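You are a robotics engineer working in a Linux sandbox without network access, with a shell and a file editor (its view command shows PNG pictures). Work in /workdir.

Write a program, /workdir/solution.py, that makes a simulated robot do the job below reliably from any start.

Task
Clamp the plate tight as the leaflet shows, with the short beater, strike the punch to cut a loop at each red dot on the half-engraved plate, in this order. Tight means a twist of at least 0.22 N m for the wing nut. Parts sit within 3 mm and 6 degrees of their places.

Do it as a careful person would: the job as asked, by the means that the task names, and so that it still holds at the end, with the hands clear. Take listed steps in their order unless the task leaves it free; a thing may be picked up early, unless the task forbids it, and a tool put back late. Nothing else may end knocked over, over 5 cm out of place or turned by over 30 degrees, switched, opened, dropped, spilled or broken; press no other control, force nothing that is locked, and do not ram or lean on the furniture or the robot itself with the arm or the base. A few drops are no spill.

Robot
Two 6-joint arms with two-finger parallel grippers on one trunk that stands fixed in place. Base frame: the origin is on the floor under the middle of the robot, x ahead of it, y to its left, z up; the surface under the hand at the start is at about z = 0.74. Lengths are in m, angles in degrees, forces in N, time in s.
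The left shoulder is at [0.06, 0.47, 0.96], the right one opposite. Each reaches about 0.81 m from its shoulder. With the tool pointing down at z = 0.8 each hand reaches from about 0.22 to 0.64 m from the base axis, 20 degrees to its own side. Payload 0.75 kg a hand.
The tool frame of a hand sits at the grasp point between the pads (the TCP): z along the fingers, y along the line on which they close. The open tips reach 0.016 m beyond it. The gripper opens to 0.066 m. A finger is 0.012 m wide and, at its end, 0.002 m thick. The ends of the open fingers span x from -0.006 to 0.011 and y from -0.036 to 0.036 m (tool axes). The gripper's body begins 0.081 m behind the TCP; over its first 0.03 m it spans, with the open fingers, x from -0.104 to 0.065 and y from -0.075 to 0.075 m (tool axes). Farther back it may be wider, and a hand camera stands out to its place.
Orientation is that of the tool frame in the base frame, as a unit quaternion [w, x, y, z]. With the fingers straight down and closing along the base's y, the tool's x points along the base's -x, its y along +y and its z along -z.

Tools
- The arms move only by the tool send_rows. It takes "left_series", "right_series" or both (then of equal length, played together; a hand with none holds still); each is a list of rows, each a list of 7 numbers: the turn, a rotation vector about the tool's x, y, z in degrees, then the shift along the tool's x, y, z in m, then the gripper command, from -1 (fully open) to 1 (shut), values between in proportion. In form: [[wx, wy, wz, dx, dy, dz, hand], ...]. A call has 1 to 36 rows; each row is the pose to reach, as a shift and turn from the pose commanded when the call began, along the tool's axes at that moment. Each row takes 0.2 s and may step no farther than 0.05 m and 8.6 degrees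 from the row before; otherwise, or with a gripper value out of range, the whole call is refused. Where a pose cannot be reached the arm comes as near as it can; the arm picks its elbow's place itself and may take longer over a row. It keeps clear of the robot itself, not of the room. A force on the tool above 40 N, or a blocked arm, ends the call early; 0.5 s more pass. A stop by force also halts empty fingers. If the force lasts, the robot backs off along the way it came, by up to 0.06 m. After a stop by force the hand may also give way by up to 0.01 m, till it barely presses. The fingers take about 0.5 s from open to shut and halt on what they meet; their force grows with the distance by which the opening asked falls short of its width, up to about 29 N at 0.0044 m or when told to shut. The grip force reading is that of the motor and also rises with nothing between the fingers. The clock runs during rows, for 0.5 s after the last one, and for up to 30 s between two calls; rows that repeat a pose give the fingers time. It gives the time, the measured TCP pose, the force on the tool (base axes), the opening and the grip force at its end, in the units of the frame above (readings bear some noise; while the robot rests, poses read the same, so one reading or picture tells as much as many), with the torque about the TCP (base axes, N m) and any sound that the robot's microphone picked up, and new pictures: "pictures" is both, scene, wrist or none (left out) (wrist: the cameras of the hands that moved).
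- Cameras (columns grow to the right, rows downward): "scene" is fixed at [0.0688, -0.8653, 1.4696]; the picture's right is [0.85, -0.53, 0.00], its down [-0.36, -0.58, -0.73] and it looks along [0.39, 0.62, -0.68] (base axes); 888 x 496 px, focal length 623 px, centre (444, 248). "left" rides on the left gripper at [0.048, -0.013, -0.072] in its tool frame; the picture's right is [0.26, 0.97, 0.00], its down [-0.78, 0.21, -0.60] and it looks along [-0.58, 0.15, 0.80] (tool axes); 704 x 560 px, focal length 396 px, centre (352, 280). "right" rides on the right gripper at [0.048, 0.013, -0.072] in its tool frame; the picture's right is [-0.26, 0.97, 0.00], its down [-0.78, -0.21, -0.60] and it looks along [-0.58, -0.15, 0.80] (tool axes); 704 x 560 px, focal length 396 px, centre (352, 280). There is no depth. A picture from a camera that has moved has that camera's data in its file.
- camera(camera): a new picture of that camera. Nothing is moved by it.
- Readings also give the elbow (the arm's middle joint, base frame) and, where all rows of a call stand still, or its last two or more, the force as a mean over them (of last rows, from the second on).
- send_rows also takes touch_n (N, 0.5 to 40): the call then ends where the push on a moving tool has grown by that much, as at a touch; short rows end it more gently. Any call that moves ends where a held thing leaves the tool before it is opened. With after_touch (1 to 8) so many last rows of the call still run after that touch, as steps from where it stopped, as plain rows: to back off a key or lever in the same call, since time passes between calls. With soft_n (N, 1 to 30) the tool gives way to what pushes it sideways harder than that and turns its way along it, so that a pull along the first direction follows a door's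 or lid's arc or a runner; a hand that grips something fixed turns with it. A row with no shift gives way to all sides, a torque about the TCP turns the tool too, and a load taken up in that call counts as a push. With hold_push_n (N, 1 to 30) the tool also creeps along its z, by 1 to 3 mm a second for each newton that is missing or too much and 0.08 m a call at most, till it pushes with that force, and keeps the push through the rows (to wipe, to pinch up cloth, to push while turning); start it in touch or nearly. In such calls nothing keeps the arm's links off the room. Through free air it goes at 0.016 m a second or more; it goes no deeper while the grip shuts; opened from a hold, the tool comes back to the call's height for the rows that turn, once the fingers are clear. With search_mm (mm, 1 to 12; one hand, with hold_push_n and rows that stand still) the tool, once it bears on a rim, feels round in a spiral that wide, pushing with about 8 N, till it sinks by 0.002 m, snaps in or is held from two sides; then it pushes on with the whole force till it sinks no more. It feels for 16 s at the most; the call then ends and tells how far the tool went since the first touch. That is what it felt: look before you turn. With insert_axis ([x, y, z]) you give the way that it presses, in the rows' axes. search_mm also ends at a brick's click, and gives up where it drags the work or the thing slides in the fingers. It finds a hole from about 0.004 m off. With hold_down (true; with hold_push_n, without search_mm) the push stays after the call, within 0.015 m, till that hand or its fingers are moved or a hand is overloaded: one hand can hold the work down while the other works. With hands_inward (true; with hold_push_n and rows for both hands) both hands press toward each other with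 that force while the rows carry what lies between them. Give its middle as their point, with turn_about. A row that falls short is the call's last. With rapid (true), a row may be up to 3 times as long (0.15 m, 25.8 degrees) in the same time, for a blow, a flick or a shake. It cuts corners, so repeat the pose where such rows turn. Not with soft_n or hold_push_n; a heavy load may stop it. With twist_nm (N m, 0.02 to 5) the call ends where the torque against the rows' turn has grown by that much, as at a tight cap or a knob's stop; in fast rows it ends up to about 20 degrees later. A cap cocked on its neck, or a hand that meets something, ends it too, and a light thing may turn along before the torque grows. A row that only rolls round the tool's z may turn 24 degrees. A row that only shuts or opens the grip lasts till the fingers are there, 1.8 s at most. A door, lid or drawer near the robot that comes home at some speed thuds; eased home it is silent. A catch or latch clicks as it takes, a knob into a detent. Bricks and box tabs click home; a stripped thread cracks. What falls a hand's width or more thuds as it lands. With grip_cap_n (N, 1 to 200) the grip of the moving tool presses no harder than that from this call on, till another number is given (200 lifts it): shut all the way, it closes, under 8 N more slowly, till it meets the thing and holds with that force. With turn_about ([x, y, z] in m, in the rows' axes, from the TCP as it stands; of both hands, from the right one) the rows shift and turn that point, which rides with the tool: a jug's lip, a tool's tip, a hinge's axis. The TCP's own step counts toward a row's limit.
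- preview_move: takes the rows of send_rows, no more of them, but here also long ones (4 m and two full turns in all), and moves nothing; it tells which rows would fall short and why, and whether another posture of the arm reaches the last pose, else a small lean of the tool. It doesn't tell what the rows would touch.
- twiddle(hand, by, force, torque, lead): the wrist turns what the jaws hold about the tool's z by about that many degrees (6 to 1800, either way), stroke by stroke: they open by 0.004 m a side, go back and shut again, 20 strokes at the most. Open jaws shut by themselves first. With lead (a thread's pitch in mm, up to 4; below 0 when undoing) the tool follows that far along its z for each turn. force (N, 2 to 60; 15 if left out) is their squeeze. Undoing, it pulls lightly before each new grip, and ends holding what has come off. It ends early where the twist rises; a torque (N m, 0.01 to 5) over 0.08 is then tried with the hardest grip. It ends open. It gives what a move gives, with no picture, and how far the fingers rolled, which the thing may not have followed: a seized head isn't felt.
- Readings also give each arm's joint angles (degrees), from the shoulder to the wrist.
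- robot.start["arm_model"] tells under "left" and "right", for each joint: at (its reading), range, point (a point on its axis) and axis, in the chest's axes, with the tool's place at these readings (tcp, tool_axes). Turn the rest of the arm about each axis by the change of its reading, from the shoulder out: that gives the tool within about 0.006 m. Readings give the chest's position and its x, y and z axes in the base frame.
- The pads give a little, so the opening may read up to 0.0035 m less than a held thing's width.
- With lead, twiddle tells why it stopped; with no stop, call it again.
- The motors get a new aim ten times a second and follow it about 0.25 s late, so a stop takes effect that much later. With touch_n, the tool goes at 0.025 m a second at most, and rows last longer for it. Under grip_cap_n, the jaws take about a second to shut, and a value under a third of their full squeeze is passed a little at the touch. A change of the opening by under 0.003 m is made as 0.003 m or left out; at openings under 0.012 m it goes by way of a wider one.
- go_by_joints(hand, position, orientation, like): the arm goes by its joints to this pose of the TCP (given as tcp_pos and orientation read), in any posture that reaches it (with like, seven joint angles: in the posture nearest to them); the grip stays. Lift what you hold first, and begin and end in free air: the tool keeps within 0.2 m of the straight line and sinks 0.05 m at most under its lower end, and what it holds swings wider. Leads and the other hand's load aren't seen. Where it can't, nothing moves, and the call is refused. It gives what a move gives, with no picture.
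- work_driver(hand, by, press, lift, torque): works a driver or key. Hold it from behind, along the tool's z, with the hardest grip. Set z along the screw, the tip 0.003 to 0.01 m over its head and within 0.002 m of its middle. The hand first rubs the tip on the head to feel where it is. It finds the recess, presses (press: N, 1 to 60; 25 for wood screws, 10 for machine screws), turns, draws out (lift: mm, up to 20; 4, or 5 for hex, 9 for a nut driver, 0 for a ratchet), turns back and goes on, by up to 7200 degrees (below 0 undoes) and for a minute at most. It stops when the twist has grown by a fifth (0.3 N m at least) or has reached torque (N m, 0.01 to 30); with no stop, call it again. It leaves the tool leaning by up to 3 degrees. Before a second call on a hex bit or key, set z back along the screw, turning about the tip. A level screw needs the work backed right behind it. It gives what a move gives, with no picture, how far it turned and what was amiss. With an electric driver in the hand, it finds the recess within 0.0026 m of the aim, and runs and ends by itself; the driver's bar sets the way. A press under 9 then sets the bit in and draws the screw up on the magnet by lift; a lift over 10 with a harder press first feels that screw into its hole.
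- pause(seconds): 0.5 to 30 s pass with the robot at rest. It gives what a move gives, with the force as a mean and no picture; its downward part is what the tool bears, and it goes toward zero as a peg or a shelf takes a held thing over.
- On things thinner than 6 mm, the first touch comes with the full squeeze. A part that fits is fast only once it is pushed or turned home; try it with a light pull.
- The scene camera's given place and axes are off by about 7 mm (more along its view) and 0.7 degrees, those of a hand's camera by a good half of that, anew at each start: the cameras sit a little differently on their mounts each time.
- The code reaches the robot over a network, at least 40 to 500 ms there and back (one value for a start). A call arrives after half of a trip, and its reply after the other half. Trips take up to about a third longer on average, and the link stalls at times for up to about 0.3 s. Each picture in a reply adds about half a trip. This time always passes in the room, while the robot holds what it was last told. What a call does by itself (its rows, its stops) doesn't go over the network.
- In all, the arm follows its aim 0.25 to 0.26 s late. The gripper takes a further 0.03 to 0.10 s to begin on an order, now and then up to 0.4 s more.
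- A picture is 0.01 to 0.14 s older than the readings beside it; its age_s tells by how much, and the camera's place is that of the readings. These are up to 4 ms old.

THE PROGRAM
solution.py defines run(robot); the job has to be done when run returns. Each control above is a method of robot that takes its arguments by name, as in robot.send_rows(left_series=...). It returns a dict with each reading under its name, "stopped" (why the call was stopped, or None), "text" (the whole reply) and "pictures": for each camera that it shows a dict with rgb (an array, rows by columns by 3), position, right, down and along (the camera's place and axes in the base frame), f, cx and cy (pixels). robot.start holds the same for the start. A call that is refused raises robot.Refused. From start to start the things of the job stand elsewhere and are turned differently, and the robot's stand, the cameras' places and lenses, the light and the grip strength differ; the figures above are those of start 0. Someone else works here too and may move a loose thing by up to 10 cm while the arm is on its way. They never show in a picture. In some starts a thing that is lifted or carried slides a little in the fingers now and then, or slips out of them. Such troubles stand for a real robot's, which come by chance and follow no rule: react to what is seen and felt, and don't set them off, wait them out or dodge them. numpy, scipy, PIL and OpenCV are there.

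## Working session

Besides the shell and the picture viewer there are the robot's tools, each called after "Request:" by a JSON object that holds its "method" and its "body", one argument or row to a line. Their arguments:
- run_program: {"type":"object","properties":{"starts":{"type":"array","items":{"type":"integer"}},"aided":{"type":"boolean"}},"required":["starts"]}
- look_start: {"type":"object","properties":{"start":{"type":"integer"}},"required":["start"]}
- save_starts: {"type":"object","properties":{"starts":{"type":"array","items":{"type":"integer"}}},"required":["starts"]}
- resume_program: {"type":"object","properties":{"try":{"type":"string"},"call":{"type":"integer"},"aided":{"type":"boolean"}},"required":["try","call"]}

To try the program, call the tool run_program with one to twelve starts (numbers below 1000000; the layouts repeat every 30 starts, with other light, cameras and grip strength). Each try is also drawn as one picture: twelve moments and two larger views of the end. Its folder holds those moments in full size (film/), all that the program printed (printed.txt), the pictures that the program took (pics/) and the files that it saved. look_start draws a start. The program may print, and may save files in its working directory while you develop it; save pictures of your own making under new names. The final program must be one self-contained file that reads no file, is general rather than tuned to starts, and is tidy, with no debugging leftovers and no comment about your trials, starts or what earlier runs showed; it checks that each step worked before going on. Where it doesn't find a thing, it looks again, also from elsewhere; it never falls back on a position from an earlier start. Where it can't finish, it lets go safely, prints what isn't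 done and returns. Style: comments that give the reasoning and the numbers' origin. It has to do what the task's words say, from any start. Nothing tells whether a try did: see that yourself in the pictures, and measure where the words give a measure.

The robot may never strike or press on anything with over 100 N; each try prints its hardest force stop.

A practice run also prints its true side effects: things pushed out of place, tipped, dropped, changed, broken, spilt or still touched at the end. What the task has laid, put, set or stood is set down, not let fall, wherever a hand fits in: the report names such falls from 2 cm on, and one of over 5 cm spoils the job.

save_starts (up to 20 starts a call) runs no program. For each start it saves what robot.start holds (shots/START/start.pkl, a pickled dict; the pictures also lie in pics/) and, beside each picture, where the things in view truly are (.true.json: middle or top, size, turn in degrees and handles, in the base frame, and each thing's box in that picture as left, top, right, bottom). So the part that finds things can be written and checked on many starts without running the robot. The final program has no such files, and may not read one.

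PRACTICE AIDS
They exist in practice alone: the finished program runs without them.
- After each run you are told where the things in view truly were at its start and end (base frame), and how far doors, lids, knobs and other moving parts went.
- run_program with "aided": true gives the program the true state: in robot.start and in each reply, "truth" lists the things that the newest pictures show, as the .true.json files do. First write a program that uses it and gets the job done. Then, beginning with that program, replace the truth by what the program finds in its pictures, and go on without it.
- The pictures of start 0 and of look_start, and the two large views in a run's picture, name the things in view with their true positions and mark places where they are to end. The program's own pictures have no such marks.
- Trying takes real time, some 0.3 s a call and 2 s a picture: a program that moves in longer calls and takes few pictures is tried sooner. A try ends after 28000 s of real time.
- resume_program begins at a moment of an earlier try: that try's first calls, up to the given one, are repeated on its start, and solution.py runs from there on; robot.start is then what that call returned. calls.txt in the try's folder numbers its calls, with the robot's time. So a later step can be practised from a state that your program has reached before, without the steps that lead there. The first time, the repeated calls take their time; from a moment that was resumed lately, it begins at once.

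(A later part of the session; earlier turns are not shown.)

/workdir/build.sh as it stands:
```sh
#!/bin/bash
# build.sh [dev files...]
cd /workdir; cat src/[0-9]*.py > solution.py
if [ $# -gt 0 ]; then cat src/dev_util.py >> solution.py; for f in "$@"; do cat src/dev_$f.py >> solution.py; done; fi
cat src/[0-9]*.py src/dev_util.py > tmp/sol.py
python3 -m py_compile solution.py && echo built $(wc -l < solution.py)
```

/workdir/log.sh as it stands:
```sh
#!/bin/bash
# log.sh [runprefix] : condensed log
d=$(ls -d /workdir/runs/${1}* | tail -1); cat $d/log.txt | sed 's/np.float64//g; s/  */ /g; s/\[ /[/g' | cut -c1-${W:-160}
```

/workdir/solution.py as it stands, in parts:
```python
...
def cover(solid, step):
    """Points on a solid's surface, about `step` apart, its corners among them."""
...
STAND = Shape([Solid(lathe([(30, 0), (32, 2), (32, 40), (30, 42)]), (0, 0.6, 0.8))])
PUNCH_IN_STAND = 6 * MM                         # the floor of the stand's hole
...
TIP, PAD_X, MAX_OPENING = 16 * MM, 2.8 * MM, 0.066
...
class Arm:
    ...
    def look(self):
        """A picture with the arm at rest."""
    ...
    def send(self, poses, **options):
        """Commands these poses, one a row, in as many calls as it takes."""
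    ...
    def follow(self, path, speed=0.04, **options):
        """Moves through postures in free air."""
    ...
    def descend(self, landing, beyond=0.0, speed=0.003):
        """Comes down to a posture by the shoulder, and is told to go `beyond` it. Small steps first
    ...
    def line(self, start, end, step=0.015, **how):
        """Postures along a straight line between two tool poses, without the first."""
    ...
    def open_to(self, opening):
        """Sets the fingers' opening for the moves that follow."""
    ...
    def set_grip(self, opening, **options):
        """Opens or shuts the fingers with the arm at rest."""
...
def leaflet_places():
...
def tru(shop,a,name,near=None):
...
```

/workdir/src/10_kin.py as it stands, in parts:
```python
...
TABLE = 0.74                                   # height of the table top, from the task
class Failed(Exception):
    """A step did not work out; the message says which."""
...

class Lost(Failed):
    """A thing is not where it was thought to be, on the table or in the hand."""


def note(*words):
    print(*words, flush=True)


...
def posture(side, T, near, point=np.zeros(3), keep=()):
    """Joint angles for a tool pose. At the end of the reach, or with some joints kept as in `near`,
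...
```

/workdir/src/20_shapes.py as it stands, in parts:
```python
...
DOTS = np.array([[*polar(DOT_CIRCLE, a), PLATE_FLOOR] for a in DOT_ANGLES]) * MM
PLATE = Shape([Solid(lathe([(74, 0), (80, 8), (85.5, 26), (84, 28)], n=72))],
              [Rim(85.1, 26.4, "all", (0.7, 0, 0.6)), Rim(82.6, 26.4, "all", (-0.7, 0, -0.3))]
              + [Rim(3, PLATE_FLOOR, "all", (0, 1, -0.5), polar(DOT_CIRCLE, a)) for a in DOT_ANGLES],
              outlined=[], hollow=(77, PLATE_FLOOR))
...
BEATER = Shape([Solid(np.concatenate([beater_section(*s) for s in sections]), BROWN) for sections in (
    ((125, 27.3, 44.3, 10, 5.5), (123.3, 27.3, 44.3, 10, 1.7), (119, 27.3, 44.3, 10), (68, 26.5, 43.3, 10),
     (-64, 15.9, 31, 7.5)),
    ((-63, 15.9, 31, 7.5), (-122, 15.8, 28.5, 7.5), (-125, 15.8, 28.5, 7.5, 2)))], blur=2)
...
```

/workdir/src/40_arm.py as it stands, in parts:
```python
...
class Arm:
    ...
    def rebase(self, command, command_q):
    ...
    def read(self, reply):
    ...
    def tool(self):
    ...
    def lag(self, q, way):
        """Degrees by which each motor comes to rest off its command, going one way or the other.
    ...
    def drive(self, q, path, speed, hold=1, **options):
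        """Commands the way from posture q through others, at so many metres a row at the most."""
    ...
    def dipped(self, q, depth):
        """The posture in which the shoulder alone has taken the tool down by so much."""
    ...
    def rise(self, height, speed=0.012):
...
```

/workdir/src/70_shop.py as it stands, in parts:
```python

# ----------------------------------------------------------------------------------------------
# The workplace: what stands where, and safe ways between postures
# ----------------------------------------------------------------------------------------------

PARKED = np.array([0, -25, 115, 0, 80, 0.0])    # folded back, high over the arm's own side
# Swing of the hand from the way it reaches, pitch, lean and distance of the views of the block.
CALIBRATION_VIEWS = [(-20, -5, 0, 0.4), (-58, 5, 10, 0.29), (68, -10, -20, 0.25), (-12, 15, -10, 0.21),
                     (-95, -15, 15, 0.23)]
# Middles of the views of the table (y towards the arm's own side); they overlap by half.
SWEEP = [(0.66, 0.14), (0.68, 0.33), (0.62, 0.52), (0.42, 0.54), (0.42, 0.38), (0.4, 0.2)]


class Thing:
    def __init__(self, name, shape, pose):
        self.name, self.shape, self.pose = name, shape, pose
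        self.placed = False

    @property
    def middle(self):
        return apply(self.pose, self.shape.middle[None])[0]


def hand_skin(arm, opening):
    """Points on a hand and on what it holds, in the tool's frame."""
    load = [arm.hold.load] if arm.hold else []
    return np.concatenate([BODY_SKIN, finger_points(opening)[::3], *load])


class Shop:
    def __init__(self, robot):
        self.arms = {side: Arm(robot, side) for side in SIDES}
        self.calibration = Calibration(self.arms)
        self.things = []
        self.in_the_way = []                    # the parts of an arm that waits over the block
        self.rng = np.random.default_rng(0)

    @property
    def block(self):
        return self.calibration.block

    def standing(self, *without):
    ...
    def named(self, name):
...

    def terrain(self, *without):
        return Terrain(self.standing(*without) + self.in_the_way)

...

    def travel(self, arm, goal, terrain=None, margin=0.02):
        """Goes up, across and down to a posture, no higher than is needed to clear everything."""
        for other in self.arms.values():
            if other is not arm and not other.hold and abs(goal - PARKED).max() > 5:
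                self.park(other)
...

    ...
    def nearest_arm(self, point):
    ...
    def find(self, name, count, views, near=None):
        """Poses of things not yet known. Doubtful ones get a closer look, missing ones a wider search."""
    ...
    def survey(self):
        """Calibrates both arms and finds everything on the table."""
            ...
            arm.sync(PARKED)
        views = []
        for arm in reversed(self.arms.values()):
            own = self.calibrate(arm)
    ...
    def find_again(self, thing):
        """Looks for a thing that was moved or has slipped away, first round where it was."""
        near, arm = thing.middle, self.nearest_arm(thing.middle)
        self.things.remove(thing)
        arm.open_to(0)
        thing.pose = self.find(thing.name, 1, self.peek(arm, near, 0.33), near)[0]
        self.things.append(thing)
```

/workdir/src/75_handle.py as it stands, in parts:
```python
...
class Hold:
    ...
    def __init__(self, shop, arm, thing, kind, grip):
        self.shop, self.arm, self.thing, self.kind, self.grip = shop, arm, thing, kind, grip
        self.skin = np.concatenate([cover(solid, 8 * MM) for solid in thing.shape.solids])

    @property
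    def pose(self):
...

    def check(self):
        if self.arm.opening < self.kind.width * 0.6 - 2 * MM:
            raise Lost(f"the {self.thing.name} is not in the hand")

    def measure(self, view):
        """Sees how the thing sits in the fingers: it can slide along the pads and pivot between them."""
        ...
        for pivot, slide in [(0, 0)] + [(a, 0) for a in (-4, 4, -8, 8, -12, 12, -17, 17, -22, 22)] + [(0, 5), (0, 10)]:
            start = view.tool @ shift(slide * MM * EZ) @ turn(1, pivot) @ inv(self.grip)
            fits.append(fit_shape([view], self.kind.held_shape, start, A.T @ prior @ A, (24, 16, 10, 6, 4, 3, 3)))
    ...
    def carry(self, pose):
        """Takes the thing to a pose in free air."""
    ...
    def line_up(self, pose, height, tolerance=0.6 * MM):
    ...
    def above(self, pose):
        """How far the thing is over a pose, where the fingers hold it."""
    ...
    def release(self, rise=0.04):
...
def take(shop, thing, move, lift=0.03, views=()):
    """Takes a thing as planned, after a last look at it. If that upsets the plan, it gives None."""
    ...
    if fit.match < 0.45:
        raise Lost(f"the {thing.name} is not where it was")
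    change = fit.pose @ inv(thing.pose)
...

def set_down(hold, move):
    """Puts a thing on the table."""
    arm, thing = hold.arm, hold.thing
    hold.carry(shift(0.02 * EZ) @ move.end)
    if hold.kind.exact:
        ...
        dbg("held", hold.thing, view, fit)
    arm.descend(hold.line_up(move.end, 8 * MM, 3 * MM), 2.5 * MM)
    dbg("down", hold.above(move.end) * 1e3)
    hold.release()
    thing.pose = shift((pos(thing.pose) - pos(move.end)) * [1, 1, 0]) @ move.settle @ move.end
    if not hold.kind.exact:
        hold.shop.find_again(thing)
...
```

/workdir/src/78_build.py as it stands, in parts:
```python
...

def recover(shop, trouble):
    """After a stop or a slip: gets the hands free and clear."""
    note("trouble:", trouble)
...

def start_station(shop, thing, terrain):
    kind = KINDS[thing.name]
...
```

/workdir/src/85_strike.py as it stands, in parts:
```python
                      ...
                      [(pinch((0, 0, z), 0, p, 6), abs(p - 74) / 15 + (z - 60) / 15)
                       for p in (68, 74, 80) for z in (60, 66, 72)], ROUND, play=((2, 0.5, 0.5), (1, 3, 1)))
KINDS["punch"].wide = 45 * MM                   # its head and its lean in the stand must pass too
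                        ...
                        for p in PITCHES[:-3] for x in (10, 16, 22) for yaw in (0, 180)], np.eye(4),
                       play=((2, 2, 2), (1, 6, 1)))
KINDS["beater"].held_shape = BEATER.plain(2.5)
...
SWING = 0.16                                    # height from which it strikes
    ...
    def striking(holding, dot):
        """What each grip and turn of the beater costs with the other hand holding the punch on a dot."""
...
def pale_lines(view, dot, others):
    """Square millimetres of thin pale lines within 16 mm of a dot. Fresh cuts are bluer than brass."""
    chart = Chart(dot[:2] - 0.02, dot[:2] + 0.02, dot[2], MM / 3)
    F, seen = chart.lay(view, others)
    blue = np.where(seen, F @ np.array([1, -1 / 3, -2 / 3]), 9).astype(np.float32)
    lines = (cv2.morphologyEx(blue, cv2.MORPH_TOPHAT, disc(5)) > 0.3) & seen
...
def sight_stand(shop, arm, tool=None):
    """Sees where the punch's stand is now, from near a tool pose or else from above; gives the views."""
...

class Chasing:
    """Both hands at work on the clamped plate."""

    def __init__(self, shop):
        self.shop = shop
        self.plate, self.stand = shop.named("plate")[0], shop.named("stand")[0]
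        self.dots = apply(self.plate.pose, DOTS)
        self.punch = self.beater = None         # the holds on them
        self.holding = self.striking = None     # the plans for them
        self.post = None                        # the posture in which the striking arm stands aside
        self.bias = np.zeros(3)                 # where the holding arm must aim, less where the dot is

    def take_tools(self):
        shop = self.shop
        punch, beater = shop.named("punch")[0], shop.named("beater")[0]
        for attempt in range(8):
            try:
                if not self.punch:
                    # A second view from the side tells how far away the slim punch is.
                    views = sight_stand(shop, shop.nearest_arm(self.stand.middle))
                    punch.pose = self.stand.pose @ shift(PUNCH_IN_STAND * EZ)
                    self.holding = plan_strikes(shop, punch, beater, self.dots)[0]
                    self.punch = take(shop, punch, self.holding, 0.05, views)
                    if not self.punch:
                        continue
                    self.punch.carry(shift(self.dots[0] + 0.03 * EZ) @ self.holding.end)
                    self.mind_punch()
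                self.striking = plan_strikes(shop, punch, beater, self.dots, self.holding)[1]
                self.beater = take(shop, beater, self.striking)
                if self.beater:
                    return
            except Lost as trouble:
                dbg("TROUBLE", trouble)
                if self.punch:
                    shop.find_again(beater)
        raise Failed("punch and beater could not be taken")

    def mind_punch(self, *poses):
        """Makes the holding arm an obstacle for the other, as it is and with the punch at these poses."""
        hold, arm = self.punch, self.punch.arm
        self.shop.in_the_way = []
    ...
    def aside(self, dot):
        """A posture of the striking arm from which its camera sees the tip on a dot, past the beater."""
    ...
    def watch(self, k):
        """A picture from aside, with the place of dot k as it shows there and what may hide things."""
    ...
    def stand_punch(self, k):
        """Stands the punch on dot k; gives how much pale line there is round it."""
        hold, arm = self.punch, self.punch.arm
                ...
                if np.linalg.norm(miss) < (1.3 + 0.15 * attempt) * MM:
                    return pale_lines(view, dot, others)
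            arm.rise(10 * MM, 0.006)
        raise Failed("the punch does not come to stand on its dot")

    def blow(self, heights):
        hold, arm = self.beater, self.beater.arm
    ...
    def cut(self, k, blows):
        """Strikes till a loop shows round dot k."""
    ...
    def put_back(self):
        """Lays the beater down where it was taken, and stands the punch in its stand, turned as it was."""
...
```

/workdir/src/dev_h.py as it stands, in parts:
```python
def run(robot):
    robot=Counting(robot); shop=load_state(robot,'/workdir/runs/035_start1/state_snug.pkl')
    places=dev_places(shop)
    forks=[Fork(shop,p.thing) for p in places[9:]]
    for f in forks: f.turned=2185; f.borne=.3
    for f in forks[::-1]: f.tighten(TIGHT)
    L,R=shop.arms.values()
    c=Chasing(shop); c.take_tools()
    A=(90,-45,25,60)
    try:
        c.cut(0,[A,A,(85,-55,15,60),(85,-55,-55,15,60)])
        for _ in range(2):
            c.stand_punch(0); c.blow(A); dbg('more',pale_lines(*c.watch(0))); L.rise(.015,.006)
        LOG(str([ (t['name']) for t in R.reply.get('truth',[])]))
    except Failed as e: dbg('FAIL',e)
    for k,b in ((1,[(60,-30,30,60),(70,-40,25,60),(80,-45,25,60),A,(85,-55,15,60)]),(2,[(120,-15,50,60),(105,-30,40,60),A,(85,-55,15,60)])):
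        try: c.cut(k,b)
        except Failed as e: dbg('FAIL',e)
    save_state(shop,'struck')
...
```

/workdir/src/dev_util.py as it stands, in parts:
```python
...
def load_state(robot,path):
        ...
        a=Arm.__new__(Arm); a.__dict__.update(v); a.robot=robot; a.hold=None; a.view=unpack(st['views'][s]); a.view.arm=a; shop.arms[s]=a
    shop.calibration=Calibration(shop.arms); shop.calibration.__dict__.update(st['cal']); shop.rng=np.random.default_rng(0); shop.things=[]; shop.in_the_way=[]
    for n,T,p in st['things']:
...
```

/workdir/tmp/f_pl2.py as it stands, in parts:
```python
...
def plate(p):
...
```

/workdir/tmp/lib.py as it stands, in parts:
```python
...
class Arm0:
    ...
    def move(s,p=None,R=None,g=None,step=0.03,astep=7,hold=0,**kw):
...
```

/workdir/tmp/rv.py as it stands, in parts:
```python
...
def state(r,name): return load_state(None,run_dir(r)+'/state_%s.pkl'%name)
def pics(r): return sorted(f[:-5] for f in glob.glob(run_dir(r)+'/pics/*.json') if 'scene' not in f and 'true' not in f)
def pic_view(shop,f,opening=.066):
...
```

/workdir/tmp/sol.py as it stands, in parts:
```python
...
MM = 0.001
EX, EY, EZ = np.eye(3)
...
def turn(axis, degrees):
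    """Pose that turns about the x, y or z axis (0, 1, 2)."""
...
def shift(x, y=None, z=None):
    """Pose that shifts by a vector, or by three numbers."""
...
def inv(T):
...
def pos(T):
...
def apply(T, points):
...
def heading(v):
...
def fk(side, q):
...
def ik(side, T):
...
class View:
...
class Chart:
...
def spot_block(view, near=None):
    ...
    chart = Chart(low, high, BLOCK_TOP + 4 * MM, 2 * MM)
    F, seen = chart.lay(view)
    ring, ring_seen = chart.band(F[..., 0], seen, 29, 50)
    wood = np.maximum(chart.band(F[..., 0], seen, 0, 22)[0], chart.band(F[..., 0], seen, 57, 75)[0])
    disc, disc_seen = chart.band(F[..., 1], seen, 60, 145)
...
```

View /workdir/tmp/a.png

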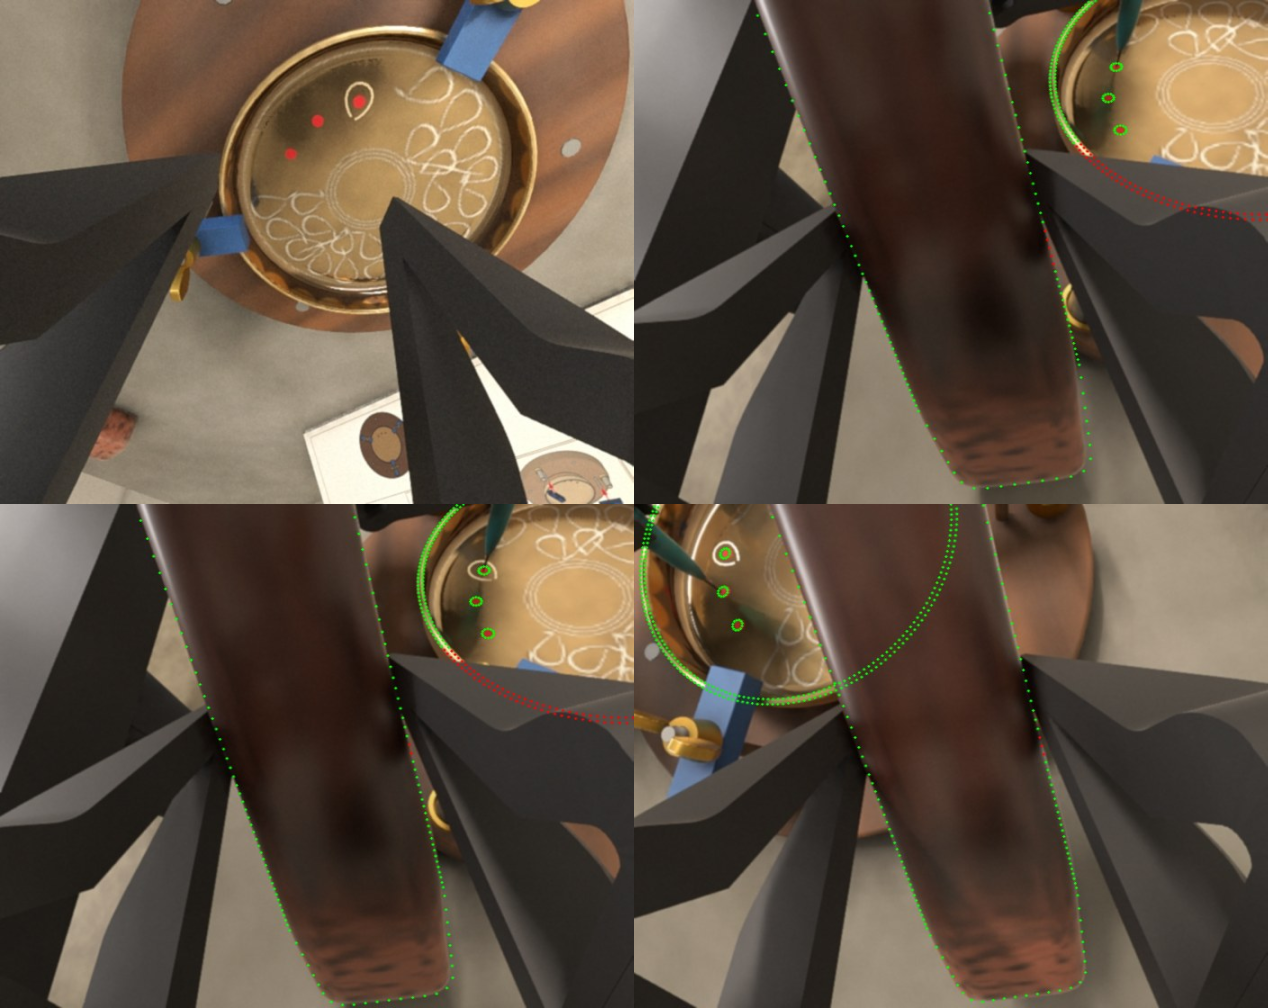

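```bash
cd /workdir; python3 - <<'E'
s=open('src/85_strike.py').read()
s=s.replace('''    F, seen = chart.lay(view, others)
    blue''','''    F, seen = chart.lay(view)
    seen &= ~view.hidden(chart.points.reshape(-1, 3), others, 0).reshape(seen.shape)
    blue''')
open('src/85_strike.py','w').write(s)
E
./build.sh; cd tmp; cat > z9.py <<'E'
from rv import *
import time
shop=state(42,'struck'); g=lambda n:[t for t in shop.things if t.name==n][0]; plate=g('plate')
print(pos(shop.block),pos(plate.pose),heading(shop.block[:3,0]),heading(plate.pose[:3,0]))
fs=sorted([f for f in pics(42) if f.endswith('right')],key=lambda f:int(f.split('/')[-1].split('_')[0]))
R=shop.arms['right']
for k in range(4,24):
    v=pic_view(shop,fs[k],.0475)
    o=[(s,v.tool@inv(R.hold.grip)) for s in BEATER.solids]+shop.solids(plate.middle,plate)
    fit=fit_shape([v],PLATE,plate.pose,freedom([2,2,1],[.4]*3),(10,7,5,3,3),o); t=time.time()
    print(k,fs[k][-12:],round(fit.match,2),[round(float(pale_lines(v,d,o)),1) for d in apply(fit.pose,DOTS)],time.time()-t)
E
python3 z9.py; grep -n " watch\| blow" ../runs/042_start1/log.txt | head -16 | cut -c1-50
```

```text
built 2337
[ 0.46 -0.01  0.77] [ 0.46 -0.01  0.78] 0.2951794132630048 -1.3384160722607272
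4 cs/906_right 0.0 [0.0, 0.0, 0.0] 0.8842792510986328
5 cs/923_right 0.0 [0.0, 0.0, 0.0] 0.7630929946899414
6 cs/946_right 0.83 [0.0, 0.0, 0.0] 0.7982046604156494
7 cs/953_right 0.81 [0.0, 0.0, 0.0] 0.828108549118042
8 cs/957_right 0.89 [0.4, 0.0, 0.0] 0.8168482780456543
9 cs/966_right 0.87 [0.0, 0.0, 0.0] 0.8514320850372314
10 cs/974_right 0.88 [0.0, 0.0, 0.0] 0.8299477100372314
11 cs/978_right 0.9 [1.3, 0.0, 0.0] 0.8240582942962646
12 cs/989_right 0.89 [0.0, 0.0, 0.0] 0.8653652667999268
13 cs/996_right 0.87 [1.0, 0.0, 0.0] 0.8438091278076172
14 s/1000_right 0.9 [89.3, 1.7, 0.0] 0.7977042198181152
15 s/1008_right 0.88 [88.3, 1.4, 0.0] 0.786557674407959
16 s/1016_right 0.88 [86.9, 0.9, 0.0] 0.8630878925323486
17 s/1020_right 0.89 [90.8, 1.4, 0.0] 0.8000032901763916
18 s/1030_right 0.56 [115.8, 5.0, 0.0] 0.7693824768066406
19 s/1034_right 0.57 [117.1, 3.3, 0.0] 0.7534401416778564
20 s/1044_right 0.69 [115.0, 6.2, 0.0] 0.7456297874450684
21 s/1048_right 0.56 [116.8, 7.4, 0.0] 0.7878296375274658
22 s/1057_right 0.59 [116.6, 2.3, 0.0] 0.7936244010925293
23 s/1064_right 0.76 [115.2, 1.7, 0.0] 0.7770202159881592
29:[879 1781s] watch m0.83/96 m0.83/95 [ 1.31 -1.6
33:[886 1792s] watch m0.86/97 m0.88/90 [ 1.18 -1.9
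35:[890 1802s] watch m0.85/98 m0.87/101 [ 1.57 -1.
36:[890 1802s] blow 0 (90, -45, 25, 60) 0 0 [-52.3
40:[899 1815s] watch m0.85/100 m0.84/101 [ 1.44 -1
44:[907 1826s] watch m0.90/101 m0.87/107 [ 1.68 -1
46:[911 1837s] watch m0.86/101 m0.88/100 [ 1.26 -1
47:[911 1837s] blow 0 (90, -45, 25, 60) 0 0 [-50.3
51:[921 1851s] watch m0.86/101 m0.87/102 [ 1.43 -1
55:[928 1861s] watch m0.87/101 m0.86/104 [ 1.22 -1
57:[932 1872s] watch m0.80/99 m0.89/101 [ 1.04 -1.
58:[932 1872s] blow 0 (85, -55, 15, 60) 0 0 [-49.3
62:[940 1884s] watch m0.86/104 m0.86/102 [ 1.1  -1
66:[948 1895s] watch m0.84/106 m0.86/108 [ 1.38 -1
68:[952 1906s] watch m0.83/108 m0.88/100 [ 1.25 -1
69:[952 1906s] blow 0 (85, -55, -55, 15, 60) 0 0 [
```

```bash
cd /workdir; python3 - <<'E'
t={int(l.split()[0]):float(l.split()[1]) for l in open('runs/042_start1/calls.txt') if l[0].isdigit()}
for l in open('runs/042_start1/log.txt'):
    if ' blow ' in l:
        n=int(l[1:].split()[0]); print(l[:45].strip(), [round(t[k]-t[k-1],1) for k in range(n-3,n+1)])
E
cd tmp; cat > z10.py <<'E'
from rv import *
shop=state(42,'struck'); R=shop.arms['right']; print(R.learned)
class Rb:
    def send_rows(s,**k):
        r=np.array(k['right_series']); print(np.linalg.norm(np.diff(np.r_[[[0,0,0]],r[:,3:6]],axis=0),axis=1)*1e3)
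        raise KeyError
R.robot=Rb(); R.load=.3
g=lambda n:[t for t in shop.things if t.name==n][0]
dots=apply(g('plate').pose,DOTS)
st=state(41,'tight'); gg=lambda n:[t for t in st.things if t.name==n][0]
a,b=plan_strikes(st,gg('punch'),gg('beater'),dots)
for d in dots:
  for H in ((90,-45,25,60),(85,-55,15,60)):
    touch=ik('right',shift(d+PUNCH_LENGTH*EZ)@b.end@FACE@R.hold.grip); top=R.dipped(touch,-.16)
    c=top-R.offsets-R.lag(top,-np.ones(6)); R.rebase(fk('right',c),c); R.way=-np.ones(6)
    try: R.drive(top,[R.dipped(touch,-h*MM) for h in H],.15,rapid=True)
    except KeyError: pass
E
python3 z10.py
```

```text
[890 1802s] blow 0 (90, -45, 25, 60) 0 0 [-52 [4.0, 1.8, 3.6, 1.0]
[911 1837s] blow 0 (90, -45, 25, 60) 0 0 [-50 [4.4, 1.8, 3.8, 1.0]
[932 1872s] blow 0 (85, -55, 15, 60) 0 0 [-49 [4.4, 1.9, 3.9, 1.1]
[952 1906s] blow 0 (85, -55, -55, 15, 60) 0 0 [4.8, 2.0, 3.9, 1.0]
[966 1938s] blow 1 (60, -30, 30, 60) 0 0 [-57 [4.8, 1.8, 4.1, 1.1]
[979 1963s] blow 1 (70, -40, 25, 60) 0 0 [-55 [4.8, 1.8, 4.2, 1.0]
[1026 2038s] blow 1 (80, -45, 25, 60) 0 0 [-5 [4.4, 1.8, 4.0, 1.0]
[1049 2076s] blow 1 (90, -45, 25, 60) 0 0 [-5 [4.6, 1.9, 4.2, 1.0]
[1063 2102s] blow 1 (85, -55, 15, 60) 0 0 [-5 [4.8, 1.9, 4.2, 1.1]
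[1077 2132s] blow 2 (120, -15, 50, 60) 0 0 [- [4.4, 1.9, 5.0, 1.1]
[1114 2192s] blow 2 (105, -30, 40, 60) 0 0 [- [4.4, 1.8, 5.0, 1.0]
[1126 2216s] blow 2 (90, -45, 25, 60) 0 0 [-4 [4.6, 1.8, 5.0, 1.0]
[1146 2251s] blow 2 (85, -55, 15, 60) 0 0 [-4 [4.5, 1.8, 4.8, 1.0]
[[-0.05 -0.58 -0.17  0.8  -0.55 -0.8 ]
 [ 0.   -0.19  0.2   0.16  0.18  0.24]]
[ 96.76 135.09  98.81  34.68   0.  ]
[101.75 140.09  98.94  44.59   0.  ]
[ 94.97 135.17  97.04  34.7    0.  ]
[ 99.96 140.18  97.17  44.62   0.  ]
[ 93.74 135.2   95.83  34.71   0.  ]
[ 98.73 140.2   95.95  44.63   0.  ]
```

```bash
cd /workdir; python3 - <<'E'
def sub(path,a,b,n=1):
    s=open(path).read(); assert s.count(a)>=1,(path,a); open(path,'w').write(s.replace(a,b) if n==0 else s.replace(a,b,n))
sub('src/85_strike.py','play=((2, 2, 2), (1, 6, 1))','play=((8, 2, 2), (1, 6, 1))')
sub('src/85_strike.py','play=((2, 0.5, 0.5), (1, 3, 1))','play=((4, 0.5, 0.8), (1, 3, 1))')
sub('src/75_handle.py','start = view.tool @ shift(slide * MM * EZ) @ turn(1, pivot) @ inv(self.grip)','start = shift(-slide * MM * EZ) @ view.tool @ turn(1, pivot) @ inv(self.grip)')
open('src/dev_h.py','w').write('''def run(robot):
    robot=Counting(robot); shop=load_state(robot,'/workdir/runs/035_start1/state_snug.pkl')
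    places=dev_places(shop)
    forks=[Fork(shop,p.thing) for p in places[9:]]
    for f in forks: f.turned=2185; f.borne=.3
    for f in forks[::-1]: f.tighten(TIGHT)
    L,R=shop.arms.values()
    c=Chasing(shop); c.take_tools()
    A=(70,-70,-30,30,60); B=(60,-80,-80,0,60)
    for k,b in ((0,[A,A,B]),(1,[(85,-55,-55,15,60),(70,-70,-70,0,60),B]),(2,[(95,-45,-45,25,60),(80,-60,-20,40,60),A,B])):
        try: c.cut(k,b)
        except Failed as e: dbg('FAIL',e)
    c.stand_punch(2); c.blow(B); dbg('more',pale_lines(*c.watch(2))); L.rise(.015,.006)
    LOG(str([ (t['name']) for t in R.reply.get('truth',[])]))
    save_state(shop,'struck')
    c.put_back()
    dbg('end',shop.peek(L,c.dots[1],.2)[0]); shop.park(L)
''')
E
./build.sh h
```

```text
built 2461
```

Request:
{"method": "resume_program", "body": {
  "try": "runs/035_start1",
  "call": 786,
  "aided": true
}}

```text
start 1: the program ran to its end; ended at 1981 s after 190 calls; force stops 0; side effects: none; picture: runs/043_start1/film.png
truly, at the start (base frame, m): round anvil middle [0.417, 0.453, 0.749], turned -31.0 degrees; leather ring middle [0.619, 0.245, 0.749], turned -95.0 degrees; half-engraved plate middle [0.355, 0.283, 0.754], turned -86.0 degrees; heel post middle [0.444, -0.333, 0.76], turned -159.0 degrees; clamp strap middle [0.611, -0.185, 0.746], turned 166.0 degrees; heel post middle [0.489, -0.391, 0.76], turned -163.0 degrees; clamp strap middle [0.596, -0.394, 0.746], turned 93.0 degrees; heel post middle [0.45, -0.209, 0.76], turned 127.0 degrees; clamp strap middle [0.377, -0.21, 0.746], turned 131.0 degrees; wing nut middle [0.305, -0.162, 0.747], turned 159.0 degrees; wing nut middle [0.539, -0.281, 0.747], turned -21.0 degrees; wing nut middle [0.303, -0.249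, 0.747], turned -102.0 degrees; short beater middle [0.439, -0.469, 0.762], turned 7.0 degrees
truly, at the end (base frame, m): half-engraved plate middle [0.454, -0.01, 0.796], turned -92.0 degrees; heel post middle [0.59, -0.01, 0.79], turned -93.0 degrees; clamp strap middle [0.401, -0.104, 0.816], turned -121.0 degrees; heel post middle [0.388, 0.107, 0.79], turned -93.0 degrees; clamp strap middle [0.4, 0.084, 0.816], turned 121.0 degrees; heel post middle [0.387, -0.127, 0.79], turned 23.0 degrees; clamp strap middle [0.563, -0.01, 0.816], turned 2.0 degrees; wing nut middle [0.401, -0.104, 0.835], turned 139.0 degrees; wing nut middle [0.563, -0.01, 0.835], turned 109.0 degrees; wing nut middle [0.401, 0.083, 0.835], turned 52.0 degrees; short beater middle [0.435, -0.464, 0.762], turned 8.0 degrees; teal punch middle [0.653, 0.393, 0.805], turned -102.0 degrees; punch stand middle [0.647, 0.389, 0.761], turned -91.0 degrees
```

```bash
cd /workdir; W=200 ./log.sh 043 | grep -v "line_up\|lower\|stroke\| see "; python3 tmp/m.py 043 1 1.2 $(ls runs/043_start1/d*.jpg | tail -1 | sed 's/.*d0*//; s/.jpg//')
```

```text
[786 1584s] fork right 28
[786 1584s] fork left 0
[786 1584s] fork right 0
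[846 1702s] stand stand m0.97/115 [-1.12 1.13 -0.38] #92
[848 1711s] take punch m0.80/222 [-0.1 0.2 -1.3] #93
[854 1724s] at [-0.21 0.42 -0.67] [0.14 -0.91 -2.31]
[855 1725s] width 0.0099
[859 1740s] take beater m0.95/132 [-1.7 -0.9 1.5] #94
[871 1759s] at [0.9 -0.42 -0.43] [-0.52 2.74 -0.15]
[872 1761s] width 0.0467
[873 1763s] aside 0.1161 [27.73 21.86 117.29 78.66 57.63 48.36]
[875 1771s] punch m0.87/125 [1.2 0.69 4.31 0.63 -0.73 0.38] #95
[881 1780s] watch m0.76/91 m0.88/90 [1.16 -1.74 -0.77] [-1.27 -0.26 1.73 -1.33 0.59 0.78] #96
[881 1780s] tip m0.77/35 [1.69 1.25 0. ] 1.373 [1.34 -0.62 -1.2 ] [-2.3 2.2 4.6] [0. 0. 0.] [-50.3 21. 80.7] y-143.0 t1 #97
[888 1790s] watch m0.84/93 m0.89/85 [0.95 -1.63 -0.71] [-0.46 -0.21 2.17 -1.42 0.99 0.63] #98
[888 1790s] tip m0.82/33 [1.31 -0.45 0. ] 0.5138 [1.27 -1.18 0.07] [-3. 8.1 7. ] [-0.35 -1.87 -1.2 ] [-49.3 18. 80.7] y-144.0 t1 #99
[892 1801s] watch m0.77/90 m0.92/93 [0.93 -1.72 -0.85] [-2.27 -0.52 1.83 -1.58 -0.65 0.66] #100
[892 1801s] blow 0 (70, -70, -30, 30, 60) 1.556 86.89 [-48.3 18. 80.7] y-145.0 t1
[893 1804s] aside 0.2748 [25.09 30.36 104.87 86.98 34.19 62.37]
[895 1810s] punch m0.85/125 [1.13 0.72 4. 0.73 -0.78 0.25] #101
[904 1823s] watch m0.87/91 m0.62/115 [1.2 -0.82 0.28] [-3.18 -0.58 1.25 -1.41 -0.94 0.54] #102
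[904 1823s] tip m0.86/44 [-1.94 -2.27 0. ] 0.2865 [-0.14 -1.75 -0.06] [-2.4 2.9 5.3] [-0.39 -2.6 -1.13] [-57.4 -4.9 80.7] y-145.0 t1 #103
[913 1836s] watch m0.87/90 m0.69/105 [1.38 -0.61 0.25] [-3.41 -0.53 1.16 -1.25 -0.97 0.55] #104
[913 1836s] tip m0.77/44 [0.62 -0.34 0. ] 0.875 [0.9 -0.36 -0.01] [-0.7 -0.5 4.9] [1.42 -2.08 -1.18] [-55.4 -2.9 80.7] y-146.0 t0 #105
[917 1848s] watch m0.79/85 m0.53/113 [1.3 -0.49 0.11] [-3.74 -0.5 0.68 -1.33 -3. 0.51] #106
[917 1848s] blow 1 (85, -55, -55, 15, 60) 14.44 125.4 [-54.4 -2. 80.7] y-146.0 t1
[918 1851s] aside -0.1635 [22.27 36.06 90.35 66.11 45.66 75.02]
[920 1856s] punch m0.90/124 [1.15 0.19 3.58 0.33 -1.1 0.57] #107
[929 1869s] watch m0.81/84 m0.62/107 [0.96 -0.74 0.43] [-3.82 -0.47 0.77 -1.4 -2.71 0.59] #108
[929 1869s] tip m0.68/41 [0.66 -0.55 0. ] 0.4399 [0.79 -0.78 -0.17] [-1.4 4.5 3.9] [1.69 -2.09 -1.19] [-49.6 -27. 80.7] y-147.0 t2 #109
[933 1882s] watch m0.78/80 m0.54/120 [0.63 0.06 0.09] [-4.17 -0.39 0.94 -1.5 -4.38 0.94] #110
[933 1882s] blow 2 (95, -45, -45, 25, 60) 16.44 144.6 [-49.6 -28. 80.7] y-147.0 t3
[935 1886s] punch m0.92/125 [1.42 0.62 3.86 0.66 -0.83 0.19] #111
[942 1896s] watch m0.80/80 m0.54/113 [0.59 0.45 0.15] [-4.7 -0.58 0.48 -1.57 -4.62 1.05] #112
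[942 1896s] tip m0.66/41 [0.89 -0.69 0. ] 0.2632 [1.38 0.02 0.14] [-2. 7.4 6.6] [1.82 -2.32 -1.37] [-49.6 -27. 80.7] y-147.0 t3 #113
[946 1909s] watch m0.79/78 m0.58/107 [0.61 0.37 0.25] [-1.4 -0.22 1.43 -1.66 -6.96 1.14] #114
[946 1909s] more 140.7
[947 1911s] ['half-engraved plate', 'heel post', 'clamp strap', 'heel post', 'clamp strap', 'heel post', 'clamp strap', 'wing nut', 'wing nut', 'wing nut', 'short beater', 'teal punch', 'leaflet']
[947 1911s] STATE struck at call 947
[949 1919s] held beater m0.71/79 #115
[953 1925s] down 4.738
[959 1940s] stand stand m0.73/114 [-0.54 -1.07 0.2 ] #116
[967 1955s] in stand [-0.94 0.86 2.94] [-7.3 3.6 3.5]
[975 1976s] end #117
```

View /workdir/tmp/a.png

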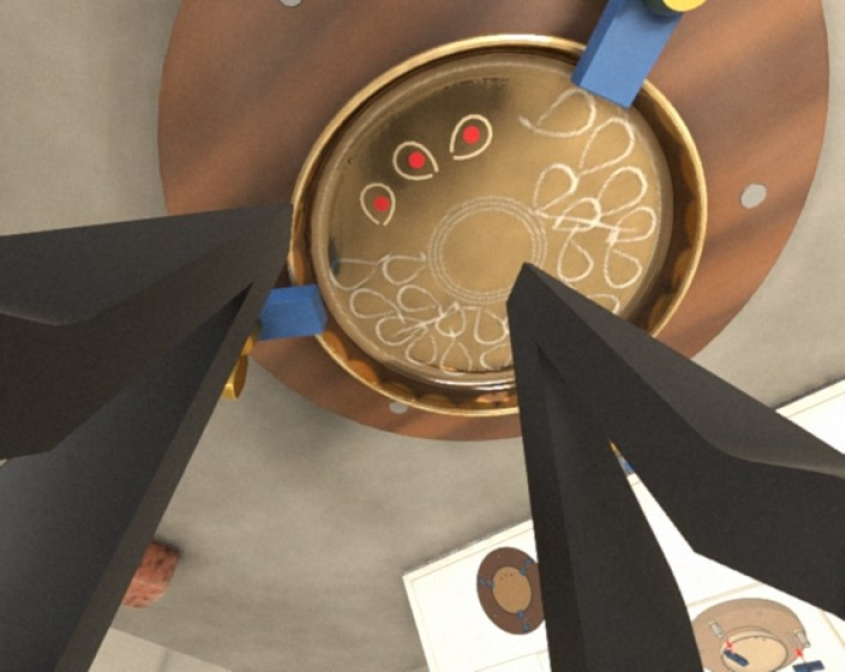

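```bash
cd /workdir; python3 - <<'E'
def sub(path,a,b,n=1):
    s=open(path).read(); assert s.count(a)>=1,(path,a); open(path,'w').write(s.replace(a,b) if n==0 else s.replace(a,b,n))
# ---- Hold: home, firm
sub('src/75_handle.py','''        self.skin = np.concatenate([cover(solid, 8 * MM) for solid in thing.shape.solids])
''','''        self.skin = np.concatenate([cover(solid, 8 * MM) for solid in thing.shape.solids])
        self.origin = thing.pose                # where it was taken
''')
sub('src/75_handle.py','''    def check(self):
        if self.arm.opening < self.kind.width * 0.6 - 2 * MM:
            raise''','''    @property
    def firm(self):
        """Whether the thing still keeps the fingers apart; the pads give by up to 3.5 mm."""
        return self.arm.opening > self.kind.width * 0.6 - 2 * MM

    def check(self):
        if not self.firm:
            raise''')
sub('src/75_handle.py','''def set_down(hold, move):
    """Puts a thing on the table."""
    arm, thing = hold.arm, hold.thing
    hold.carry(shift(0.02 * EZ) @ move.end)''','''def set_down(hold, pose, settle=np.eye(4)):
    """Puts a thing down on a level top; `settle` is how it will move once it is let go."""
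    arm, thing = hold.arm, hold.thing
    hold.carry(shift(0.02 * EZ) @ pose)''')
sub('src/75_handle.py','''    arm.descend(hold.line_up(move.end, 8 * MM, 3 * MM), 2.5 * MM)
    dbg("down", hold.above(move.end) * 1e3)
    hold.release()
    thing.pose = shift((pos(thing.pose) - pos(move.end)) * [1, 1, 0]) @ move.settle @ move.end
''','''    arm.descend(hold.line_up(pose, 8 * MM, 3 * MM), 2.5 * MM)
    dbg("down", hold.above(pose) * 1e3)
    hold.release()
    thing.pose = shift((pos(thing.pose) - pos(pose)) * [1, 1, 0]) @ settle @ pose
''')
sub('src/78_build.py','set_down(hold, move)','set_down(hold, move.end, move.settle)',0)
s=open('src/78_build.py').read()
a=s.index('def recover'); b=s.index('def start_station')
s=s[:a]+'''def get_clear(shop, trouble):
    """After a stop or a slip: lifts the hands that are down at work. Gives the things that have slipped out."""
    note("trouble:", trouble)
    dbg("TROUBLE", trouble)
    dropped = []
    for arm in shop.arms.values():
        with contextlib.suppress(Lost, Stopped):
            arm.send([arm.command] * 3)         # the fingers get time to shut on nothing
        if arm.hold and not arm.hold.firm:
            dropped.append(arm.hold.thing)
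            arm.hold.thing.pose = arm.hold.pose
            arm.hold, arm.load = None, 0.0
            dbg("dropped", dropped[-1], arm.look(), pos(dropped[-1].pose), tru(shop, arm, dropped[-1].name))
        if arm.tool[2, 3] < TABLE + 0.2:
            with contextlib.suppress(Lost, Stopped):
                arm.rise(0.04)
    return dropped


def recover(shop, thing, trouble):
    """Gets back to empty hands, and to knowing where a thing is."""
    for attempt in range(3):
        get_clear(shop, trouble)
        try:
            for arm in shop.arms.values():
                if arm.hold:
                    return set_down(arm.hold, arm.hold.origin)
            return shop.find_again(thing)
        except (Lost, Stopped) as again:
            trouble = again
    raise Failed(f"trouble with a {thing.name}: {trouble}")


'''+s[b:]
s=s.replace('''                recover(shop, trouble)
                shop.find_again(thing)''','''                recover(shop, thing, trouble)''').replace('''            recover(shop, trouble)
            shop.find_again(thing)''','''            recover(shop, thing, trouble)''')
open('src/78_build.py','w').write(s)

sub('src/70_shop.py','''        self.things.remove(thing)
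        arm.open_to(0)
        thing.pose = self.find(thing.name, 1, self.peek(arm, near, 0.33), near)[0]
        self.things.append(thing)''','''        gone = [thing] + [t for t in self.named("punch") if thing.name == "stand" and self.in_stand(t)]
        self.things = [t for t in self.things if t not in gone]
        arm.open_to(0)
        try:
            before, thing.pose = thing.pose, self.find(thing.name, 1, self.peek(arm, near, 0.33), near)[0]
            for punch in gone[1:]:
                punch.pose = shift(pos(thing.pose) - pos(before)) @ punch.pose
        finally:
            self.things += gone''')
sub('src/70_shop.py','''    def terrain(self''','''    def in_stand(self, punch):
        held = any(arm.hold and arm.hold.thing is punch for arm in self.arms.values())
        return not held and np.linalg.norm(pos(punch.pose) - pos(self.named("stand")[0].pose)) < 0.02

    def terrain(self''')

s=open('src/85_strike.py').read()
a=s.index('class Chasing'); b=s.index('    def mind_punch')
s=s[:a]+'''class Chasing:
    """Both hands at work on the clamped plate."""

    def __init__(self, shop):
        self.shop = shop
        self.plate, self.stand = shop.named("plate")[0], shop.named("stand")[0]
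        self.tools = shop.named("punch")[0], shop.named("beater")[0]
        self.dots = apply(self.plate.pose, DOTS)
        self.uncut = list(range(len(DOTS)))
        self.blank = np.full(len(DOTS), np.inf)  # how much pale line each dot had before the blows
        self.holding = self.striking = None     # the plans for punch and beater
        self.homes = {}                         # where each was first taken, till it is back
        self.post = None                        # the posture in which the striking arm stands aside
        self.bias = np.zeros(3)                 # where the holding arm must aim, less where the dot is

    @property
    def punch(self):
        return self.holding and self.shop.arms[self.holding.side].hold

    @property
    def beater(self):
        return self.striking and self.shop.arms[self.striking.side].hold

    def take_punch(self):
        shop, punch = self.shop, self.tools[0]
        for attempt in range(4):
            if self.punch:
                return self.homes.setdefault("punch", self.punch.origin)
            views, shop.in_the_way = [], []
            if shop.in_stand(punch):
                # A second view from the side tells how far away the slim punch is.
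                views = sight_stand(shop, shop.nearest_arm(self.stand.middle))
                punch.pose = self.stand.pose @ shift(PUNCH_IN_STAND * EZ)
            self.holding = plan_strikes(shop, *self.tools, self.dots)[0]
            with contextlib.suppress(Moved):
                take(shop, punch, self.holding, 0.05, views)
        raise Failed("the punch could not be taken")

    def take_beater(self):
        shop, beater = self.shop, self.tools[1]
        for attempt in range(4):
            if self.beater:
                return self.homes.setdefault("beater", self.beater.origin)
            self.striking = plan_strikes(shop, *self.tools, self.dots, self.holding)[1]
            try:
                take(shop, beater, self.striking)
            except Moved:
                shop.find_again(beater)
        raise Failed("the beater could not be taken")

'''+s[b:]
s=s.replace('''        """Stands the punch on dot k; gives how much pale line there is round it."""''','''        """Stands the punch on dot k."""''')
s=s.replace('''                    return pale_lines(view, dot, others)
''','''                    self.blank[k] = min(self.blank[k], pale_lines(view, dot, others))
                    return
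''')
a=s.index('    def blow(self')
s=s[:a]+'''    def blow(self, beyond):
        """One blow, by the shoulder alone. The arm trails its command by a quarter of a second, so the
        command goes some way beyond the punch's head for the beater to be at speed when it gets there."""
        hold, arm = self.beater, self.beater.arm
        head = shift(pos(self.punch.pose @ shift(PUNCH_LENGTH * EZ)) - self.bias) @ self.striking.end @ FACE
        touch = posture(arm.side, head @ hold.grip, arm.q)
        top = arm.dipped(touch, -SWING)
        self.shop.travel(arm, top)
        depths = [beyond - 0.138, beyond, beyond, beyond - 0.07, -0.06]     # 0.138 is nearly a rapid row's limit
        try:
            arm.drive(top, [arm.dipped(touch, depth) for depth in depths], 0.15, rapid=True)
        except Stopped as trouble:              # the blow has landed all the same
            dbg("STOP", trouble)
            arm.follow([top], 0.03)

    def cut(self, k):
        """Strikes, harder each time, till a loop shows round dot k."""
        goal = shift(self.dots[k] + self.bias) @ self.holding.end
        self.mind_punch(goal, shift(0.02 * EZ) @ goal)
        self.post = self.aside(self.dots[k])
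        self.shop.travel(self.beater.arm, self.post)
        for beyond in (0.058, 0.068, 0.078, 0.078):
            self.stand_punch(k)
            self.blow(beyond)
            lines = pale_lines(*self.watch(k))
            dbg("blow", k, beyond, self.blank[k], lines, tru(self.shop, self.beater.arm, 'punch'), tru(self.shop, self.beater.arm, 'plate'))
            # A loop covers 85 to 130 square millimetres, the edge of the one next to it under 20.
            if lines - self.blank[k] > 35:
                self.uncut.remove(k)
            self.punch.arm.rise(0.015, 0.006)
            self.mind_punch()
            if k not in self.uncut:
                return
        raise Failed("the blows cut no loop")

    def return_punch(self):
        """Stands the punch in its stand, turned as it was."""
        shop, hold, arm = self.shop, self.punch, self.punch.arm
        shop.in_the_way = []
        upright = shift(PUNCH_IN_STAND * EZ) @ turn(2, heading(self.homes["punch"][:3, 0]))
        sight_stand(shop, arm, upright @ hold.grip)
        seat = shift(pos(self.stand.pose)) @ upright
        depth = STAND.corners[:, 2].max() - PUNCH_IN_STAND
        hold.carry(shift((depth + 0.015) * EZ) @ seat)
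        hold.measure(arm.look())
        arm.descend(hold.line_up(shift(depth * EZ) @ seat, 0.01, MM))
        arm.follow(arm.line(arm.tool, shift(1.5 * MM * EZ) @ seat @ hold.grip, 0.005), 0.004)
        dbg("in stand", (pos(hold.pose) - pos(seat)) * 1e3, arm.force)
        hold.release(0.002)
        arm.set_grip(hold.kind.wide)
        arm.follow(arm.line(arm.tool, arm.tool @ shift(0, 0, -0.035)), 0.01)

    def work(self):
        """Goes on from wherever the work stands."""
        if self.uncut:
            self.take_punch()
            if not self.shop.in_the_way:
                self.punch.carry(shift(self.dots[self.uncut[0]] + 0.03 * EZ) @ self.holding.end)
            self.mind_punch()
            self.take_beater()
            while self.uncut:
                self.cut(self.uncut[0])
        if "beater" in self.homes:
            self.take_beater()
            set_down(self.beater, self.homes["beater"])
            del self.homes["beater"]
        if "punch" in self.homes:
            self.take_punch()
            self.return_punch()
            del self.homes["punch"]

    def finish(self):
        for attempt in range(8):
            try:
                return self.work()
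            except (Lost, Stopped) as trouble:
                dropped = get_clear(self.shop, trouble)
                self.shop.in_the_way = []
                if self.punch:
                    self.mind_punch()
                for thing in dropped:
                    self.shop.find_again(thing)
        raise Failed("punch and beater keep slipping or catching")
'''
s=s.replace('''    def blow(self, heights)''','XXX')
open('src/85_strike.py','w').write(s)
sub('src/10_kin.py','''class Lost(Failed):
    """A thing is not where it was thought to be, on the table or in the hand."""
''','''class Lost(Failed):
    """A thing is not where it was thought to be, on the table or in the hand."""


class Moved(Lost):
    """A thing was gone when the hand came for it."""
''')
sub('src/75_handle.py','raise Lost(f"the {thing.name} is not where it was")','raise Moved(f"the {thing.name} is not where it was")')
open('src/90_run.py','w').write('''

# ----------------------------------------------------------------------------------------------
# The job
# ----------------------------------------------------------------------------------------------

def let_go(shop, chasing):
    """Puts back whatever the hands hold, and takes them out of the way."""
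    for arm in reversed(shop.arms.values()):
        with contextlib.suppress(Failed):
            if arm.hold:
                arm.rise(0.04)
                if arm.hold.thing.name == "punch":
                    chasing.return_punch()
                else:
                    set_down(arm.hold, arm.hold.origin)
        with contextlib.suppress(Failed):
            shop.in_the_way = []
            shop.park(arm)


def run(robot):
    shop, places, chasing = Shop(robot), leaflet_places(), None
    to_do = ["put the clamp together", "tighten the wing nuts", "cut the loops and put the tools back"]
    try:
        shop.survey()
        fetch_early(shop, places)
        for place in places:
            fit_part(shop, place)
        to_do.pop(0)
        tighten_clamp(shop, [place.thing for place in places if place.name == "nut"])
        to_do.pop(0)
        chasing = Chasing(shop)
        chasing.finish()
        to_do.pop(0)
    except (Failed, robot.Refused) as trouble:
        dbg("GIVE UP", trouble)
        note("giving up:", trouble)
    let_go(shop, chasing)
    note("not done: " + "; ".join(to_do) if to_do else "done")
''')
open('src/dev_r.py','w').write('''
import traceback
_run,_fit,_tight,_fe,_let=run,fit_part,tighten_clamp,fetch_early,let_go
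def fetch_early(shop,p): save_state(shop,'cal'); _fe(shop,p); save_state(shop,'fetched')
def fit_part(shop,p):
    _fit(shop,p); save_state(shop,'p%d'%(sum(t.placed for t in shop.things)-1))
def tighten_clamp(shop,n): _tight(shop,n); save_state(shop,'tight')
def let_go(shop,c):
    save_state(shop,'last')
    if c and not c.uncut:
        L=shop.arms['left']; L.open_to(MAX_OPENING); dbg('end',*shop.peek(L,c.dots[1],.2))
    _let(shop,c)
def run(robot):
    try: _run(Counting(robot))
    except Exception: LOG(traceback.format_exc()); raise
''')
E
./build.sh r; python3 -m pyflakes solution.py 2>/dev/null | head
```

```text
built 2585
```

```bash
cd /workdir; python3 - <<'E'
def sub(path,a,b,n=1):
    s=open(path).read(); assert s.count(a)>=1,(path,a); open(path,'w').write(s.replace(a,b) if n==0 else s.replace(a,b,n))
sub('src/70_shop.py','''        self.in_the_way = []                    # the parts of an arm that waits over the block
''','''        self.waiting, self.in_the_way = None, []    # an arm that stays over the block, and its shapes
''')
sub('src/70_shop.py','if other is not arm and not other.hold and abs','if other not in (arm, self.waiting) and abs')
sub('src/70_shop.py','''    def travel(self''','''    def end_waiting(self):
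        """Frees the arm that stays over the block, once the other is out of its way."""
        for arm in self.arms.values():
            if self.waiting not in (None, arm):
                self.park(arm)
        self.waiting, self.in_the_way = None, []

    def travel(self''')
sub('src/78_build.py','if arm.tool[2, 3] < TABLE + 0.2:','if arm.tool[2, 3] < TABLE + 0.2 and arm is not shop.waiting:')
sub('src/78_build.py','''Gives the things that have slipped out."""''','''Gives the things that are missing."""''')
sub('src/78_build.py','''    dropped = []
''','''    dropped = [trouble.thing] if isinstance(trouble, Moved) else []
''')
sub('src/10_kin.py','''    """A thing was gone when the hand came for it."""
''','''    """A thing was gone when the hand came for it."""

    def __init__(self, thing):
        super().__init__(f"the {thing.name} is not where it was")
        self.thing = thing
''')
sub('src/75_handle.py','raise Moved(f"the {thing.name} is not where it was")','raise Moved(thing)')
sub('src/85_strike.py','''            views, shop.in_the_way = [], []
''','''            views = []
''')
sub('src/85_strike.py','''            try:
                take(shop, beater, self.striking)
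            except Moved:
                shop.find_again(beater)
''','''            take(shop, beater, self.striking)
''')
sub('src/85_strike.py','''        self.shop.in_the_way = []
        for q in''','''        self.shop.waiting, self.shop.in_the_way = arm, []
        for q in''')
sub('src/85_strike.py','''        shop.in_the_way = []
        upright''','''        shop.end_waiting()
        upright''')
sub('src/85_strike.py','''            if not self.shop.in_the_way:
                self.punch.carry(shift(self.dots[self.uncut[0]] + 0.03 * EZ) @ self.holding.end)
''','''            self.punch.carry(shift(self.dots[self.uncut[0]] + 0.03 * EZ) @ self.holding.end)
''')
sub('src/85_strike.py','''                dropped = get_clear(self.shop, trouble)
                self.shop.in_the_way = []
                if self.punch:
                    self.mind_punch()
                for thing in dropped:
''','''                missing = get_clear(self.shop, trouble)
                self.shop.end_waiting()
                for thing in missing:
''')
sub('src/90_run.py','''    for arm in reversed(shop.arms.values()):
''','''    with contextlib.suppress(Failed):
        shop.end_waiting()
    for arm in shop.arms.values():
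''')
sub('src/90_run.py','''                arm.rise(0.04)
''','')
sub('src/90_run.py','''            shop.in_the_way = []
''','')
sub('src/dev_util.py','shop.in_the_way=[]','shop.in_the_way=[]; shop.waiting=None')
sub('src/dev_r.py','''    if c and not c.uncut:''','''    if c and not c.uncut and not any(a.hold for a in shop.arms.values()):''')
E
./build.sh r
```

```text
built 2590
```

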